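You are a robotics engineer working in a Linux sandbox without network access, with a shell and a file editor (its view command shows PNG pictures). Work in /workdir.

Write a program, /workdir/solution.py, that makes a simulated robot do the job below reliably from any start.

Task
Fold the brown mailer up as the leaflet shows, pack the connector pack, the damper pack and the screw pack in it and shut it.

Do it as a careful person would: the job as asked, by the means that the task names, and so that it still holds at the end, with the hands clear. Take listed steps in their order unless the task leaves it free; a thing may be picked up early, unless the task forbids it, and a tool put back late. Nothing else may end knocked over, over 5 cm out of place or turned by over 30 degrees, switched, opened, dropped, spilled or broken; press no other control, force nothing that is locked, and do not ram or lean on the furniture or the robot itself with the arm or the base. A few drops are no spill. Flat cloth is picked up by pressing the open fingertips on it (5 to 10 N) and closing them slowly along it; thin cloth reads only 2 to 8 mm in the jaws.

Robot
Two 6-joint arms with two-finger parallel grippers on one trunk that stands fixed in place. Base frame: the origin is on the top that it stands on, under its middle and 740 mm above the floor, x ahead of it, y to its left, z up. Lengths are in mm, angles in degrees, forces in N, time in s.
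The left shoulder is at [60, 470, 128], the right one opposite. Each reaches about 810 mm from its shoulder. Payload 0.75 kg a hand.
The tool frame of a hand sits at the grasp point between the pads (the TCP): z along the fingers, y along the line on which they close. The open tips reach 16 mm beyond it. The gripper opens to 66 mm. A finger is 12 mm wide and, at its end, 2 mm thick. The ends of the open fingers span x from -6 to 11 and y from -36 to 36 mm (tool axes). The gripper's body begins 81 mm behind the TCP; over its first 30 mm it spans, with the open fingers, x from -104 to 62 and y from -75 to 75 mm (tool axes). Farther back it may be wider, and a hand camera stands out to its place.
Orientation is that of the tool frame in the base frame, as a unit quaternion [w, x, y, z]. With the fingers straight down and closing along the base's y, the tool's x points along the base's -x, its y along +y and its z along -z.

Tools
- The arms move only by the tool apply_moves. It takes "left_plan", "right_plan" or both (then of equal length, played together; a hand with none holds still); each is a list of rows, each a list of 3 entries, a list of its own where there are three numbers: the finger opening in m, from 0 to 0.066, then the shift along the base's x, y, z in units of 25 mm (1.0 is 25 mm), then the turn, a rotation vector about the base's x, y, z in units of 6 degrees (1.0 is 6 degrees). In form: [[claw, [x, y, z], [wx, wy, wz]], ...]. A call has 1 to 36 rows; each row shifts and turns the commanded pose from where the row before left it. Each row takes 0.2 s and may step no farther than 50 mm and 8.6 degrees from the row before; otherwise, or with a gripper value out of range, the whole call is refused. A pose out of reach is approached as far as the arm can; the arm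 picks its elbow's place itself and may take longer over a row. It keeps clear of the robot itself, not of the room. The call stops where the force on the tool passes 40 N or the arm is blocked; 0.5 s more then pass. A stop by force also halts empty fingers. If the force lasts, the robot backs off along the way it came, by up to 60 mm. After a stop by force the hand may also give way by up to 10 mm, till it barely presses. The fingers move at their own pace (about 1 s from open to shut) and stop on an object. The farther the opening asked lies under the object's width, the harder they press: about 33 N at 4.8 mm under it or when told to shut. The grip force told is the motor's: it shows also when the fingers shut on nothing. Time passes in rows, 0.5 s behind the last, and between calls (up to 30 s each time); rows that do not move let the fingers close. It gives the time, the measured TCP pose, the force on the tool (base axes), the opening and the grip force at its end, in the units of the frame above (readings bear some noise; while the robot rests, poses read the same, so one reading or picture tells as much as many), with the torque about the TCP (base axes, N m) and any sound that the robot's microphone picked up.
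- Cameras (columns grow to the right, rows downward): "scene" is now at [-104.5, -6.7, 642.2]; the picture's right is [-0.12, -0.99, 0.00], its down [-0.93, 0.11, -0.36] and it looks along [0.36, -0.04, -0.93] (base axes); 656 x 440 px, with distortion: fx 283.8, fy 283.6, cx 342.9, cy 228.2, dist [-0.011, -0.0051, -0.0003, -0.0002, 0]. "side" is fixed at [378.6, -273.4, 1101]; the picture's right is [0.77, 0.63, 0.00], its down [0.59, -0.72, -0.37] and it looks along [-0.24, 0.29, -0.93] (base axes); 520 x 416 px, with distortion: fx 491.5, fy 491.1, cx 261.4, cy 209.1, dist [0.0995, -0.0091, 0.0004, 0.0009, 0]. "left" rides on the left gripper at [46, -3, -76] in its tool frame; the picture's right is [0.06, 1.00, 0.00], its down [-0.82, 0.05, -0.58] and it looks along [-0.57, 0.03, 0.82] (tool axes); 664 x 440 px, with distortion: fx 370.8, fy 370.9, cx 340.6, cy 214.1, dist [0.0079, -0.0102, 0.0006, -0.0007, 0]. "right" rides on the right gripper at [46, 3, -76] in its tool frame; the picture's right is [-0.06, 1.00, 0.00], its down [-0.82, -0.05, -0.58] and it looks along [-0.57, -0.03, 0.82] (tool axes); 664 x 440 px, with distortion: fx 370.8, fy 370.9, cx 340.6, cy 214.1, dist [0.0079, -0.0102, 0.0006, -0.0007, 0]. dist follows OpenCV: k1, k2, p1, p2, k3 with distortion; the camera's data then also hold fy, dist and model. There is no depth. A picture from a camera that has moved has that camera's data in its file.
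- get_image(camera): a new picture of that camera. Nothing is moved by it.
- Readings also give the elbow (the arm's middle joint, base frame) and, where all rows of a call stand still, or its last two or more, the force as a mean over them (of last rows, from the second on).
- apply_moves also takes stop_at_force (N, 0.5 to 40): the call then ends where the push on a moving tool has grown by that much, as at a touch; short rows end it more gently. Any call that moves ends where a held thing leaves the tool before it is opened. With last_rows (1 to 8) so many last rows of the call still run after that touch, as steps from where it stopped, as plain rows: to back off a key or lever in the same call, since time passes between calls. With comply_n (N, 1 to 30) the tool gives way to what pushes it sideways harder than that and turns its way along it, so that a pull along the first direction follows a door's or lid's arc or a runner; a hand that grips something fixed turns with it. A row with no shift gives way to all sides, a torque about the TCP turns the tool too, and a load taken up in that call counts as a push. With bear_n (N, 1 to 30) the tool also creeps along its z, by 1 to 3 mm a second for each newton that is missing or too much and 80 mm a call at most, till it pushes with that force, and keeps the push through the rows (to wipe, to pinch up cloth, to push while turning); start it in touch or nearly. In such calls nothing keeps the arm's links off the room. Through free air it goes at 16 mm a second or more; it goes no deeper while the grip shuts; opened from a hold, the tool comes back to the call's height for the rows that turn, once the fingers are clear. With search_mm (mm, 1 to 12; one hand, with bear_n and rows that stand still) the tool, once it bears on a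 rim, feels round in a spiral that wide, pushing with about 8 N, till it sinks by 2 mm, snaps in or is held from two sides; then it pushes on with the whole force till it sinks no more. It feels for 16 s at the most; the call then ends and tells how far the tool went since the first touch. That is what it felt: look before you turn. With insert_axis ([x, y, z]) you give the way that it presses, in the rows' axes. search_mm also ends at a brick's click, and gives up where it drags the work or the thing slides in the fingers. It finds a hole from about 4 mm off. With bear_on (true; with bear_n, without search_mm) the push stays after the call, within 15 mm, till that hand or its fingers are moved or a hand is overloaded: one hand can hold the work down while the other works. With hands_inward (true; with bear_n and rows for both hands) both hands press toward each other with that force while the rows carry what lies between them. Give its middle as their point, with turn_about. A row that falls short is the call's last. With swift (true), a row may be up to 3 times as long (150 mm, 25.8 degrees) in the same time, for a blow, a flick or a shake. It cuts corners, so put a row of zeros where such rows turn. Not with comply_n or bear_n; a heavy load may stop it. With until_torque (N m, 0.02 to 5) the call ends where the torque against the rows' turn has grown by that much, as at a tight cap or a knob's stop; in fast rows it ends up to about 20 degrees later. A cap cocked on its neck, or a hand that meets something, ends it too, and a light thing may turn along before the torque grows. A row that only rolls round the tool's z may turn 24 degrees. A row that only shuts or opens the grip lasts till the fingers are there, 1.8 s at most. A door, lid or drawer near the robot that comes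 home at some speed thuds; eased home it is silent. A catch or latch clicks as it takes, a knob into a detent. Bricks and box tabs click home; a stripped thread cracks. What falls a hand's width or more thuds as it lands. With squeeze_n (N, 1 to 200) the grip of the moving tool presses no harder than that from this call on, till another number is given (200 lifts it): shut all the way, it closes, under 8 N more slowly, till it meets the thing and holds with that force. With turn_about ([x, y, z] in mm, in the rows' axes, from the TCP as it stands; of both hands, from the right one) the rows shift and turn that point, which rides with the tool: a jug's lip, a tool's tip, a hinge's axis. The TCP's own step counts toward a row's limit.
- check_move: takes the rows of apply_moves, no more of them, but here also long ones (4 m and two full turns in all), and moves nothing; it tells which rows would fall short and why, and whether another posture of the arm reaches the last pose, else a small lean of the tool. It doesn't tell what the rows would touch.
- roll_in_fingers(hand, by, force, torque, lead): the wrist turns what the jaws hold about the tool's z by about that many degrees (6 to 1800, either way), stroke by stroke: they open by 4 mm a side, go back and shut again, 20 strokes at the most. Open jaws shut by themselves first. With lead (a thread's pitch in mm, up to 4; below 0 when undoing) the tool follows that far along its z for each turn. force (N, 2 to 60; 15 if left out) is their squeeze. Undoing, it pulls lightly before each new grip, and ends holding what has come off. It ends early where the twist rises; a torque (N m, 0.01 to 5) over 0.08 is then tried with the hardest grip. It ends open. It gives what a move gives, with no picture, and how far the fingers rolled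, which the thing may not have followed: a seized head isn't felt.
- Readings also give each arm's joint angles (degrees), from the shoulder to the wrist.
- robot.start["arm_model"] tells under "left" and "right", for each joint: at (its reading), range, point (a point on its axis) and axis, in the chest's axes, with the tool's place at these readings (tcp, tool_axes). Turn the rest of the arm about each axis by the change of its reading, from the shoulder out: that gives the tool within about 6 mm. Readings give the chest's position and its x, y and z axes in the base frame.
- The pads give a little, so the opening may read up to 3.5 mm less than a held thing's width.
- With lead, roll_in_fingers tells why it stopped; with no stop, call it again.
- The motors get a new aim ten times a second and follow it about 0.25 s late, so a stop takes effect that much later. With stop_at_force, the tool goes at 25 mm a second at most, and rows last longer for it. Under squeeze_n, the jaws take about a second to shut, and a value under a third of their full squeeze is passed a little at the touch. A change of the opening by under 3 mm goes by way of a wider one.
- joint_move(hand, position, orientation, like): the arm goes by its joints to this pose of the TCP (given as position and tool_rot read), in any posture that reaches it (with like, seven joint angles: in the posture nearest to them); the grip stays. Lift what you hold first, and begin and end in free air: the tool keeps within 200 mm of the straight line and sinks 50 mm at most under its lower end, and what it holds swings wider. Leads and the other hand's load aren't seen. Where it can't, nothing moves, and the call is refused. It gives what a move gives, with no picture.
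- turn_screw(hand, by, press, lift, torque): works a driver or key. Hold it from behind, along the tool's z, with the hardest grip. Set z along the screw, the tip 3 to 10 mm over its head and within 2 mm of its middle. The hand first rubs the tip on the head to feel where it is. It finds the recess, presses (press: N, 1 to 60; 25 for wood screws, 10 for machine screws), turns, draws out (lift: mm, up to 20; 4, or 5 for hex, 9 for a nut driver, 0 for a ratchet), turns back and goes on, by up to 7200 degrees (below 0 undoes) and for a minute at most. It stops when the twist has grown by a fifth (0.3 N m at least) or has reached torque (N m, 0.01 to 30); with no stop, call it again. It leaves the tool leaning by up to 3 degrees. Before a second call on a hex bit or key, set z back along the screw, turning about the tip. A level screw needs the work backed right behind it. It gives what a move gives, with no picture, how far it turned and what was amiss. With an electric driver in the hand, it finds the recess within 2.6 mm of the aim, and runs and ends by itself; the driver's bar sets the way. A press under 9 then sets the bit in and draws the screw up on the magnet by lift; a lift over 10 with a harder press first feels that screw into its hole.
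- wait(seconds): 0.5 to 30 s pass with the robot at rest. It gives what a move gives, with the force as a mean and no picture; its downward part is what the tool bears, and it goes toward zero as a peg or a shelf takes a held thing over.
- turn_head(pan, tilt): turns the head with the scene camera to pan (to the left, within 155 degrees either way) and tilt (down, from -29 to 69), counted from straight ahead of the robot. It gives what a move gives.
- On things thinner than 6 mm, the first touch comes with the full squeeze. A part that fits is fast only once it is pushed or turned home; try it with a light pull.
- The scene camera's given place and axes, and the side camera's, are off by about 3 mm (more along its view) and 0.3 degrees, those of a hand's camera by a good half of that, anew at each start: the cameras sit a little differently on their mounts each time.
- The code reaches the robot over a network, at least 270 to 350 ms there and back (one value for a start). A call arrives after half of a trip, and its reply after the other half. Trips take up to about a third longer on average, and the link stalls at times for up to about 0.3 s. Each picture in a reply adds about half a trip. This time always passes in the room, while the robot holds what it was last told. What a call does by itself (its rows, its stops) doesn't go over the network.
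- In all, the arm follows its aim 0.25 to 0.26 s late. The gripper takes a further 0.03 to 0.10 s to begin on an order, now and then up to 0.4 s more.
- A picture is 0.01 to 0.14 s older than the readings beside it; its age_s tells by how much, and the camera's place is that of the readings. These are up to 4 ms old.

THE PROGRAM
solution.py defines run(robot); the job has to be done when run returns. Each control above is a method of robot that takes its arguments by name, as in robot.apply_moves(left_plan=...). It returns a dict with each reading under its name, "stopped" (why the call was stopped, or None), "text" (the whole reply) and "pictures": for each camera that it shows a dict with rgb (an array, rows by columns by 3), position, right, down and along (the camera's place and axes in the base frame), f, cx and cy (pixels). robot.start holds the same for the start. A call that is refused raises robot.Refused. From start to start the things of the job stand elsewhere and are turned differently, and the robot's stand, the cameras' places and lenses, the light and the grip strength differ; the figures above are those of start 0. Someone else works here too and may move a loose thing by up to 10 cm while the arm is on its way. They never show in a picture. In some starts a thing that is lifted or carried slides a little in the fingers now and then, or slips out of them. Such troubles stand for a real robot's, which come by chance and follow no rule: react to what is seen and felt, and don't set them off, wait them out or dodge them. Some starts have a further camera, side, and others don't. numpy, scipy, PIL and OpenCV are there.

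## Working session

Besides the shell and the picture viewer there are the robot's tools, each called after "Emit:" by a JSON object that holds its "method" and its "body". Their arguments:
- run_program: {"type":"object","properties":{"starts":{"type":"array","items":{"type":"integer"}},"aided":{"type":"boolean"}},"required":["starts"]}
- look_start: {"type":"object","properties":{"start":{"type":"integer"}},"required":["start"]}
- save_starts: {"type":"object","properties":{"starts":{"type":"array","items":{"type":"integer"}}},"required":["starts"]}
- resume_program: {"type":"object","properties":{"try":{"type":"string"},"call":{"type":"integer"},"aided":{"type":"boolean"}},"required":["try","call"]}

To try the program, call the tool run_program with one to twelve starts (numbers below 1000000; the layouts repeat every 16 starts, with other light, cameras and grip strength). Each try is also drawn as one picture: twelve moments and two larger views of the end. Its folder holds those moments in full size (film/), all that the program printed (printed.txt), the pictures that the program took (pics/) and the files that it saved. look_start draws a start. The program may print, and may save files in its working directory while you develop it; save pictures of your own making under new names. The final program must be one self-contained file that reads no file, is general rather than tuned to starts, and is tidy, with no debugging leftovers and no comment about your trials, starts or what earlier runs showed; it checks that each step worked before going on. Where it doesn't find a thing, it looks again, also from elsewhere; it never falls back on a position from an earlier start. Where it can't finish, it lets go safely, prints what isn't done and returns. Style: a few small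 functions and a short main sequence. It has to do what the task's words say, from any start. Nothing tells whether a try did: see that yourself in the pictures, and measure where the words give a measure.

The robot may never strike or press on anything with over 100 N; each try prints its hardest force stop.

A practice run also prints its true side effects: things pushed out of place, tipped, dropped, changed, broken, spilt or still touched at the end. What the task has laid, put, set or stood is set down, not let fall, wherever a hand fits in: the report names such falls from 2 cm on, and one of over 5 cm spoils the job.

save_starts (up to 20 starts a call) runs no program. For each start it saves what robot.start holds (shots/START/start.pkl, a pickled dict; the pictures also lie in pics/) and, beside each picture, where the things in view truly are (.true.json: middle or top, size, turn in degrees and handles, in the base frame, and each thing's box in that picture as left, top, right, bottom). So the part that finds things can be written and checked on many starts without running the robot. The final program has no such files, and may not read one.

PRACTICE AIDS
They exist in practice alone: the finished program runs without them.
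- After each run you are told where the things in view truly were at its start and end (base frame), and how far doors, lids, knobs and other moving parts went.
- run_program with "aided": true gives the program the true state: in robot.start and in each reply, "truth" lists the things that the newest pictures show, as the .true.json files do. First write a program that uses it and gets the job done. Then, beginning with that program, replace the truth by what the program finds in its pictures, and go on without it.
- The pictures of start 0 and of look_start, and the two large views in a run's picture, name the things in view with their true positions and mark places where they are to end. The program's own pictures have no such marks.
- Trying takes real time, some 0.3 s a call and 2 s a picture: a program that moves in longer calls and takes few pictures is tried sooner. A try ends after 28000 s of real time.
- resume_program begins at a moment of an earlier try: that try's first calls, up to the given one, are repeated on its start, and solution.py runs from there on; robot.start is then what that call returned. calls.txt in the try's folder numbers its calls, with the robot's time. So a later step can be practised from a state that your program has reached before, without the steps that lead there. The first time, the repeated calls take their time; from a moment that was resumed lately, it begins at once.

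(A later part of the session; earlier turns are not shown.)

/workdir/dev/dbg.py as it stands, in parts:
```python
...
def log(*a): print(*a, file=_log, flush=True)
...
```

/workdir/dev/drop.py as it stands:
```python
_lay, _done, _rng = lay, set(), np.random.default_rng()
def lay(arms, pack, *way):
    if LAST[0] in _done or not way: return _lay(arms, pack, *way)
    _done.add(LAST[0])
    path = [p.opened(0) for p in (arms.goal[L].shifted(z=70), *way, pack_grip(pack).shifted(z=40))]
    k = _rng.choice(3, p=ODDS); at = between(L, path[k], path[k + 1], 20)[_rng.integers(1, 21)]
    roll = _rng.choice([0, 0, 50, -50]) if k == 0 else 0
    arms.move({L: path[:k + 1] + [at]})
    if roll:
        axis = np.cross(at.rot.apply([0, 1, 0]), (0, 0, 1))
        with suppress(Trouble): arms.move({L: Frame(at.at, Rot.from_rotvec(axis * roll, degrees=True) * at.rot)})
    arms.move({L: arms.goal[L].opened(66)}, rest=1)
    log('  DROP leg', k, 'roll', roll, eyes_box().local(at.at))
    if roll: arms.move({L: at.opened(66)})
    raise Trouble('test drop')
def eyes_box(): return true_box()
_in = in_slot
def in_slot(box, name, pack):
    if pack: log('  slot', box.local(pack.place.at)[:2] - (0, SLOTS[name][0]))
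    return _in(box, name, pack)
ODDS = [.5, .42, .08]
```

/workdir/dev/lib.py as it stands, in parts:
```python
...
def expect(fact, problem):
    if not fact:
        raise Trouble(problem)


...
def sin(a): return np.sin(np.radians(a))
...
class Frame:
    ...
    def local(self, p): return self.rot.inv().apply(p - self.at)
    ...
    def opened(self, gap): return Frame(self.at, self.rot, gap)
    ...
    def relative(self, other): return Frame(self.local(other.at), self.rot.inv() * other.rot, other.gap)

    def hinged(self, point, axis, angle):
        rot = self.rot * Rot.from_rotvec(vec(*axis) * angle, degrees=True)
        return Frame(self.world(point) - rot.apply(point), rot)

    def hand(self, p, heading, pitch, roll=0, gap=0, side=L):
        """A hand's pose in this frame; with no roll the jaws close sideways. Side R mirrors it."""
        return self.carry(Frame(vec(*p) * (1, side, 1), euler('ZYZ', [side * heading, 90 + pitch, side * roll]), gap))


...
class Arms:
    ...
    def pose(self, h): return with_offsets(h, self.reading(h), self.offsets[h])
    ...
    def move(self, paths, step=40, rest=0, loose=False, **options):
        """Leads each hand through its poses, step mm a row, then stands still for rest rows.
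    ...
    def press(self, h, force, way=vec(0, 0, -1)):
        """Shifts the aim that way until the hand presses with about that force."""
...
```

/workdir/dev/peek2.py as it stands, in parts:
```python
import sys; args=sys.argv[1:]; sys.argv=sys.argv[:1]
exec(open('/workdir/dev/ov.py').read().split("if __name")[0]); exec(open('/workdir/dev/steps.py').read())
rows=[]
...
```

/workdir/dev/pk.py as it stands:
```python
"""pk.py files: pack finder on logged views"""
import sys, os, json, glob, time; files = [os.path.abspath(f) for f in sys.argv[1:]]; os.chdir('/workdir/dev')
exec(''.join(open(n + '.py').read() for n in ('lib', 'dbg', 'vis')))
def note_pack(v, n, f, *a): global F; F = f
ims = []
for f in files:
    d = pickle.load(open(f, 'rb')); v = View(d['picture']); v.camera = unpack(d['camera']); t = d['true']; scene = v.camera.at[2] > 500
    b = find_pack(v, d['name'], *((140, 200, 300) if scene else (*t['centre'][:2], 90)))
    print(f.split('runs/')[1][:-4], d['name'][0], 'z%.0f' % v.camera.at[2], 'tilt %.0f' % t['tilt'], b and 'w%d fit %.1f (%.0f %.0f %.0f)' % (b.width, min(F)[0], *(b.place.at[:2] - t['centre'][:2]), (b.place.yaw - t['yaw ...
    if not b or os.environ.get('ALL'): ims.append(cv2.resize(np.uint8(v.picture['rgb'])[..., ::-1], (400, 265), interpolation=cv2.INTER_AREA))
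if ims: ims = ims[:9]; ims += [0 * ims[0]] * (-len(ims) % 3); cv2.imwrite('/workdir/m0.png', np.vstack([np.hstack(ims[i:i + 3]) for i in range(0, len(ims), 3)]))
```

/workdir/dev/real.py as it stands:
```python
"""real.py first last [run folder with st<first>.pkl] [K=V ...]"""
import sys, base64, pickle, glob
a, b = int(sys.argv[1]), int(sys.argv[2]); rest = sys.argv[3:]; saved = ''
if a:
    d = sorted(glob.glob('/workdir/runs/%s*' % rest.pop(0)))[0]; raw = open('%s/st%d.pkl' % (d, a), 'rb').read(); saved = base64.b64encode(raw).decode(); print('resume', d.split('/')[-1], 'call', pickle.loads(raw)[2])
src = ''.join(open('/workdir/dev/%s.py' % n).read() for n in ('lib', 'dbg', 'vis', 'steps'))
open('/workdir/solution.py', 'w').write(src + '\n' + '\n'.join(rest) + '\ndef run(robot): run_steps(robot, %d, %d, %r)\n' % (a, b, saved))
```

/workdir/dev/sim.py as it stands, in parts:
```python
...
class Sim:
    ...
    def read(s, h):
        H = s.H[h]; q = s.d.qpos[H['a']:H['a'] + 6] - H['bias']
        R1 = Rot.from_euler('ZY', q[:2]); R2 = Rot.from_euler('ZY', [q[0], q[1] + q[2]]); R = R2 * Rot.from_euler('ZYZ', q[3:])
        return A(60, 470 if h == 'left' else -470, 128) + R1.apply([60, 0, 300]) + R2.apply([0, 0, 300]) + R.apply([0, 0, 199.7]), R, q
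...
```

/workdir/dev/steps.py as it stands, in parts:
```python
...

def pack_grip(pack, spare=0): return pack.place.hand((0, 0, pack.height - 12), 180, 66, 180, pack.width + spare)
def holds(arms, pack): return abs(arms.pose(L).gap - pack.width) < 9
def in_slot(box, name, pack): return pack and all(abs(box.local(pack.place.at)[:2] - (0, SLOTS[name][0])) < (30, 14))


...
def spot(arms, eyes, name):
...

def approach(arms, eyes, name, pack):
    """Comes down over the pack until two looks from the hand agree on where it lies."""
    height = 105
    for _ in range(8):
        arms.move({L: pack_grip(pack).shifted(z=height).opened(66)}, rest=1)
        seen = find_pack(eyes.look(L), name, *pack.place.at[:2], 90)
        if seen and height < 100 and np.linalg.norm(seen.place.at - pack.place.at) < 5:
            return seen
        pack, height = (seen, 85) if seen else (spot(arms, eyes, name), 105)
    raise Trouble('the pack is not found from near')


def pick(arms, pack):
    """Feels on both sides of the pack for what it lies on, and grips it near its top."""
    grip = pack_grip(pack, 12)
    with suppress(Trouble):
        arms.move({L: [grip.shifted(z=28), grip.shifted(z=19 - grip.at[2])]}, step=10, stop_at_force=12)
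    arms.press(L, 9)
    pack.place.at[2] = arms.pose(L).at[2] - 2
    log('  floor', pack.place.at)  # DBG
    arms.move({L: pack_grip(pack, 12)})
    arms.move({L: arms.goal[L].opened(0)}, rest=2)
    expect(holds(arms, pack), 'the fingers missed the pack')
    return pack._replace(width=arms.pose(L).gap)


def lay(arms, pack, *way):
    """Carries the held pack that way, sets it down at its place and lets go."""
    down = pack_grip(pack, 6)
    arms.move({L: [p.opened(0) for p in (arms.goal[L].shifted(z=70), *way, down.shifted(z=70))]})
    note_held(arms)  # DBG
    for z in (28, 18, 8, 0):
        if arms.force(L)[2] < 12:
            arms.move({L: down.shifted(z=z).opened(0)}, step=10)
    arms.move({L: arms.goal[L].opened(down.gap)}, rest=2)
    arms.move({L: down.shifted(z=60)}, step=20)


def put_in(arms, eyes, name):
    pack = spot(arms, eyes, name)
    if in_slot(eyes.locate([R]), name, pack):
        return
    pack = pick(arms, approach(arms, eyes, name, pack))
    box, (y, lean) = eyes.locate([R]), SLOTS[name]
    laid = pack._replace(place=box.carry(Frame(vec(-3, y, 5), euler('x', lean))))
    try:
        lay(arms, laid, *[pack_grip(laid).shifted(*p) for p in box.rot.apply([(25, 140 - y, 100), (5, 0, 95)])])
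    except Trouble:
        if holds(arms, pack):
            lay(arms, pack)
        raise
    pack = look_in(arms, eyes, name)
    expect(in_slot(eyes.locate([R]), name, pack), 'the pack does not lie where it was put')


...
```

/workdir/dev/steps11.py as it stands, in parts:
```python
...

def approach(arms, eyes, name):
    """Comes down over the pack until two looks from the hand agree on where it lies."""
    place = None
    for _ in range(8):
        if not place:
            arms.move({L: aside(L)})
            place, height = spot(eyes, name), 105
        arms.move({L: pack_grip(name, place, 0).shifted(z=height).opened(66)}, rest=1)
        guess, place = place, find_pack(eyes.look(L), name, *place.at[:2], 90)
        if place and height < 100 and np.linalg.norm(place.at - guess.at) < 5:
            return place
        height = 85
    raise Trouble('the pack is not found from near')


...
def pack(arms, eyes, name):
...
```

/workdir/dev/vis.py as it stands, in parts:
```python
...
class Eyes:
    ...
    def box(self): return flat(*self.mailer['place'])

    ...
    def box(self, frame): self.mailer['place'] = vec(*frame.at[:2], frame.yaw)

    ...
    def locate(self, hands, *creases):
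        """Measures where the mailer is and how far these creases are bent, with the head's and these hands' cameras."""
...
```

```bash
cd /workdir/runs; grep -E '^==|  pack|DROP|RETRY|held|floor|slot|!!|TROUBLE|see' 073_start65/log.txt | cut -c1-120 | head -48; grep -A12 -E '^  pack 11' 073_start65/log.txt | cut -c1-120; cd ../dev; ALL=1 python pk.py ../runs/073_start65/pk{11,12,13}.pkl
```

```text
== 5 put the connector pack in call 212 Lbe=90 Lfe=90 Liw=86 Low=90 Lwt=93 Rbe=90 Rfe=90 Riw=86 Row=90 Rwt=93 bw=89 fw=8
  pack 1 connector scene true 141,334,28/86/0 fit 2.3 err 2 -6 -0 w52
  see 0 [213.9 -19.8  36.7] err [-2.1 -4.8 -0.3] q 0.96 0.66
  slot [151.  372.7]
  pack 2 connector left true 141,334,28/86/0 fit 4.7 err -0 -5 -1 w52
  pack 3 connector left true 141,334,28/86/0 fit 5.0 err 0 -5 -0 w52
  floor [141.1 328.8  12.6]
  see 1 [213.8 -19.7  36.7] err [-2.2 -4.7 -0.3] q 0.96 0.64
  DROP leg 1 roll 0 [ 13.   92.5 123.6]
RETRY test drop
  pack 4 connector scene true 208,19,19/-143/180 fit 23.0 err -10 -5 -1 w52
  see 2 [213.7 -19.6  36.6] err [-2.3 -4.6 -0.4] q 0.96 0.67
  slot [ 7.7 87.2]
  pack 5 connector left true 208,19,19/-143/180 fit 15.0 err -3 -4 -1 w52
  pack 6 connector left true 208,19,19/-143/180 fit 15.9 err -2 -4 -1 w52
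  floor [205.7  14.9   3.7]
  see 3 [221.5 -11.1  35.7] err [-2.5 -4.1 -0.3] q 0.87 0.51
  held [-17.1   0.4   0.6] 170
  pack 7 connector left true 259,-43,19/-145/180 fit 22.6 err -2 -3 -0 w52
  see 4 [222.9 -12.7  35.1] err [-2.1 -4.7  0.1] q 0.91 0.49
  slot [8.8 4.7]
== 6 put the damper pack in call 272 Lbe=90 Lfe=90 Liw=86 Low=90 Lwt=93 Rbe=90 Rfe=90 Riw=86 Row=90 Rwt=93 bw=89 fw=87 l
  pack 8 damper scene true 220,330,23/91/0 fit 2.6 err 1 -6 0 w28
  see 5 [222.9 -12.7  35.2] err [-2.1 -4.7  0.2] q 0.90 0.49
  slot [192.3 270.4]
  pack 9 damper left true 220,330,23/91/0 fit 4.2 err -0 -7 -1 w28
  pack 10 damper left true 220,330,23/91/0 fit 5.1 err -0 -7 -1 w28
  floor [219.9 323.5  12.6]
  see 6 [223.1 -12.8  35.1] err [-1.9 -4.8  0.1] q 0.90 0.47
  DROP leg 1 roll 0 [ 12.4 105.1 113.7]
RETRY test drop
  pack 11 damper scene true 165,102,11/-146/180 fit 15.8 err -8 -8 -0 w28
  see 7 [223.1 -12.8  35.1] err [-1.9 -4.8  0.1] q 0.91 0.49
  slot [  7.6 119.6]
  pack 12 damper left true 165,102,11/-146/180 fit 17.6 err -2 -3 -0 w28
  pack 13 damper left true 165,102,11/-146/180 fit 18.1 err -1 -3 -0 w28
   !! stopped in row 6 (left hand): the force on the tool changed by as much as was asked; the commanded pose now lies o
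  floor [163.7  98.7  64.3]
RETRY the fingers missed the pack
  pack 14 damper scene true 165,102,11/-146/180 fit 16.5 err -8 -7 0 w28
  see 8 [222.7 -11.9  35. ] err [-2.3 -4.9 -1. ] q 0.91 0.49
  slot [  7.2 118.9]
  pack 15 damper left true 165,102,11/-146/180 fit 17.7 err -2 -4 -0 w28
  pack 16 damper left true 165,102,11/-146/180 fit 18.3 err -1 -3 -0 w28
   !! stopped in row 6 (left hand): the force on the tool changed by as much as was asked; the commanded pose now lies o
  floor [163.9  98.7  64. ]
RETRY the fingers missed the pack
  pack 17 damper scene true 165,102,11/-146/180 fit 16.6 err -8 -7 -0 w28
  pack 11 damper scene true 165,102,11/-146/180 fit 15.8 err -8 -8 -0 w28
  see 7 [223.1 -12.8  35.1] err [-1.9 -4.8  0.1] q 0.91 0.49
  slot [  7.6 119.6]
548 l(3 125 124) e(0 2 0) r0 F(1 3 -2) g66 | 
  pack 12 damper left true 165,102,11/-146/180 fit 17.6 err -2 -3 -0 w28
550 l(11 124 103) e(0 1 -1) r0 F(0 0 2) g66 | 
  pack 13 damper left true 165,102,11/-146/180 fit 18.1 err -1 -3 -0 w28
   !! stopped in row 6 (left hand): the force on the tool changed by as much as was asked; the commanded pose now lies o
554 l(11 121 67) e(0 -2 48) r1 F(1 0 5) g40 | 
554 l(11 121 67) e(0 0 2) r0 F(0 1 6) g40 | 
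556 l(11 120 66) e(0 -1 4) r0 F(1 0 10) g39 |  tabL(90.6 1.3)
  floor [163.7  98.7  64.3]
557 l(13 124 71) e(1 2 -3) r1 F(0 0 -2) g40 | box=225,-7,2/36/0 tabL(90.7 1.4)
073_start65/pk11 d z640 tilt 180 w28 fit 15.8 (-8 -8 -0)
073_start65/pk12 d z222 tilt 180 w28 fit 18.5 (-2 -3 -0)
073_start65/pk13 d z201 tilt 180 w28 fit 18.7 (-1 -3 -0)
```

View /workdir/m0.png

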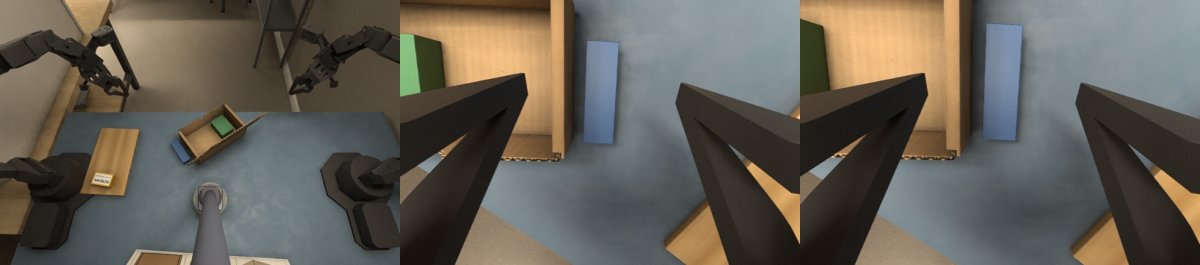

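```bash
cd /workdir/dev; python - <<'E'
s = open('steps.py').read()
i, j = s.index("def pick(arms"), s.index("def lay(")
s = s[:i] + '''def pick(arms, box, pack):
    """Leaning clear of the mailer's sides, feels beside the pack for what it lies on, and grips it near its top."""
    lean = np.interp(box.local(pack.place.at)[1], (-80, 80, 110, 140, 180), (-16, 16, -20, -14, 0))
    pack.place.rot = Rot.from_rotvec(box.rot.apply((lean, 0, 0)), degrees=True) * pack.place.rot
    dip = (pack.width + 12) / 2 * abs(sin(lean))
    with suppress(Trouble):
        arms.move({L: [pack_grip(pack, 12, z) for z in (70, 45, 19 + dip)]}, step=10, stop_at_force=12)
    arms.press(L, 9, -pack.place.rot.apply((0, 0, 1)))
    pack.place.at[2] = arms.pose(L).at[2] - 2 - dip
    log('  floor', pack.place.at)  # DBG
    arms.move({L: pack_grip(pack, 12)})
    arms.move({L: arms.goal[L].opened(0)}, rest=2)
    expect(holds(arms, pack), 'the fingers missed the pack')
    return pack._replace(width=arms.pose(L).gap)


''' + s[j:]
s = s.replace("def pack_grip(pack, spare=0): return pack.place.hand((0, 0, pack.height - 12), 180", "def pack_grip(pack, spare=0, z=None): return pack.place.hand((0, 0, z or pack.height - 12), 180")
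s = s.replace("pack = pick(arms, approach(arms, eyes, name, pack))", "pack = pick(arms, eyes.box, approach(arms, eyes, name, pack))")
s = s.replace("for z in (70, 45, 19 + dip)]", "for z in (65, 40, 10 + dip)]")
open('steps.py', 'w').write(s)
E
python real.py 6 7 073_start65 "SNAP=None" "$(cat drop.py)" "ODDS=[0,1,0]"
```

```text
resume 073_start65 call 272
```

```bash
cd /workdir/dev; python - <<'E'
s = open('steps.py').read()
s = s.replace("    pack.place.rot = Rot.from_rotvec(box.rot.apply((lean, 0, 0)), degrees=True) * pack.place.rot\n", "    pack = pack._replace(place=pack.place.hinged((0, 0, pack.height - 7), pack.place.relative(box).rot.apply((1, 0, 0)), lean))\n")
open('steps.py', 'w').write(s)
E
python real.py 6 7 073_start65 "SNAP=None" "$(cat drop.py | sed 's/_rng.integers(1, 21)/{"damper": 5, "screw": 12}[LAST[0]]/')" "ODDS=[0,1,0]"
```

```text
resume 073_start65 call 272
```

Emit:
{"method": "resume_program", "body": {"try": "073_start65", "call": 272, "aided": true}}

```text
start 65: the program ran to its end; ended at 633 s after 89 calls; force stops 0; side effects: sp screw was dropped, not set down; screw pack was let fall 9 cm into its place; picture: runs/074_start65/film.png
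truly, at the start (base frame, mm): brown mailer middle [180.0, -43.0, 2.0], turned 66.0 degrees; connector pack middle [141.0, 334.0, 28.0], turned 86.0 degrees; brown mailer inside top [177.0, -41.0, 3.0], turned 66.0 degrees; damper pack middle [220.0, 330.0, 23.0], turned 91.0 degrees; screw pack middle [62.0, 338.0, 22.0], turned 81.0 degrees; parts board middle [138.0, 334.0, 6.0], turned 87.0 degrees; brown mailer right inner wall middle [262.0, 139.0, 2.0], turned to 0.0 degrees (shut 90.0, open 0.0); brown mailer left front ear middle [212.0, -190.0, 2.0], turned to -0.0 degrees (shut 90.0, open 0.0); brown mailer right wall top middle [248.0, 107.0, 2.0], turned to 0.0 degrees (shut 90.0, open 0.0)
truly, at the end (base frame, mm): brown mailer middle [229.0, -14.0, 2.0], turned 124.0 degrees; connector pack middle [262.0, -48.0, 19.0], turned -147.0 degrees; brown mailer inside top [225.0, -16.0, 3.0], turned 124.0 degrees; damper pack middle [223.0, -9.0, 14.0], turned -147.0 degrees; screw pack middle [219.0, 37.0, 13.0], turned -147.0 degrees; brown mailer left lid wing middle [225.0, -149.0, 120.0], turned to 0.6 degrees (shut 90.0, open 0.0); brown mailer left wall top middle [281.0, -93.0, 64.0], turned to 93.0 degrees (shut 90.0, open 0.0); brown mailer left back ear middle [254.0, -112.0, 32.0], turned to 89.5 degrees (shut 90.0, open 0.0); brown mailer left outer wall middle [283.0, -96.0, 33.0], turned to 89.6 degrees (shut 90.0, open 0.0); brown mailer left inner wall middle [279.0, -90.0, 33.0], turned to 86.3 degrees (shut 90.0, open 0.0); brown mailer tuck flap middle [144.0, -70.0, 201.0], turned to 0.1 degrees (shut 90.0, open 0.0); parts board middle [138.0, 334.0, 6.0], turned 87.0 degrees; brown mailer lid middle [164.0, -57.0, 119.0], turned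 to -15.6 degrees (shut 90.0, open 0.0); brown mailer right front ear middle [205.0, 84.0, 33.0], turned to 89.5 degrees (shut 90.0, open 0.0); brown mailer right wall top middle [176.0, 66.0, 64.0], turned to 92.7 degrees (shut 90.0, open 0.0); brown mailer right outer wall middle [174.0, 68.0, 33.0], turned to 89.6 degrees (shut 90.0, open 0.0)
truly, parts that move: brown mailer right inner wall turns from 90 (shut) to 0 (open) degrees: 0 at the start, 0 to 86.6 on the way, 86.6 at the end; brown mailer left front ear turns from 90 (shut) to 0 (open) degrees: -0 at the start, -0 to 89.5 on the way, 89.5 at the end; brown mailer right wall top turns from 90 (shut) to 0 (open) degrees: 0 at the start, 0 to 93.3 on the way, 92.7 at the end; brown mailer left lid wing turns from 90 (shut) to 0 (open) degrees: 0.6 at the start, 0.6 to 0.6 on the way, 0.6 at the end; brown mailer left wall top turns from 90 (shut) to 0 (open) degrees: 93.1 at the start, 93 to 93.1 on the way, 93 at the end; brown mailer left outer wall turns from 90 (shut) to 0 (open) degrees: 89.6 at the start, 89.6 to 89.6 on the way, 89.6 at the end; brown mailer left inner wall turns from 90 (shut) to 0 (open) degrees: 86.3 at the start, 86.3 to 86.3 on the way, 86.3 at the end; brown mailer tuck flap turns from 90 (shut) to 0 (open) degrees: 0.1 at the start, 0.1 to 0.1 on the way, 0.1 at the end
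put_in: test drop
put_in: test drop
```

```bash
cd /workdir/dev; cat > pl.sh <<'E'
#!/bin/bash
# pl.sh run: the packing in short
for d in /workdir/runs/$1*; do echo "-- ${d##*/}"; sed -n '/^== [567]/,/^== [8e]/p' $d/log.txt | grep -E '^== [567]|  pack|DROP|RETRY|held \[|floor|slot|!!|TROUBLE|Error' | sed -E 's/^== . put the ([a-z]+).*/\n[\1]/; s/^ +//; s/^pack ([0-9]+) [a-z]+ (.)[a-z]+ true /\1\2 /; s/ fit / f/; s/ err / e/; s/stopped in row ([0-9]+) .left hand.: the (force|held).*/row \1 \2/; s/ +/ /g; s/floor \[.* ([0-9.-]+) ?\]/floor \1/' | awk '/^[0-9]+[sl] /{if ($2==last) $2=""; else last=$2} {print}' | cut -c1-70 | tr '\n' ';' | sed 's/;;/\n/g'; echo; done
E
chmod +x pl.sh; ./pl.sh 074
```

```text
-- 074_start65
;[damper];1s 220,330,23/91/0 f2.5 e1 -7 -0 w28;slot [189.4 271.6];2l  f4.2 e-0 -7 -1 w28;3l  f4.2 e-0 -7 -1 w28;floor 12.6;DROP leg 1 roll 0 [ 13. 105.4 113.7];RETRY test drop;4s 166,105,11/-145/180 f16.9 e-9 -8 -0 w28;slot [ 7.6 121.8];5l  f17.5 e-2 -4 -1 w28;6l  f18.1 e-2 -4 -0 w28;floor 1.3;held [-4.1 1. 0.5] 178;7l 223,-9,14/-147/180 f20.7 e-1 -4 -0 w28;slot [-1.2 1.1]
[screw];8s 62,338,22/81/0 f3.2 e3 -4 -1 w40;slot [ 58.1 329.1];9l  f2.1 e1 -4 -0 w40;10l  f2.0 e0 -4 -0 w40;floor 13.;DROP leg 1 roll 0 [ 6.6 84.9 109.9];RETRY test drop;11s 219,37,13/-147/180 f20.5 e-7 -5 -1 w40;slot [15.1 -4.2];
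```

```bash
cd /workdir/dev; python - <<'E'
s = open('steps.py').read()
s = s.replace('''    pack = spot(arms, eyes, name)
    if in_slot(eyes.locate([R]), name, pack):
        return
    pack = pick(arms, eyes.box, approach(arms, eyes, name, pack))
''', '''    pack = pick(arms, eyes.locate([R]), approach(arms, eyes, name))
''')
s = s.replace('''def approach(arms, eyes, name, pack):
    """Comes down over the pack until two looks from the hand agree on where it lies."""
    height = 105
''', '''def approach(arms, eyes, name):
    """Comes down over the pack until two looks from the hand agree on where it lies."""
    pack, height = spot(arms, eyes, name), 105
''')
open('steps.py', 'w').write(s)
E
python real.py 0 9 "SNAP=None" "$(cat drop.py)"
```

```text
(no output)
```

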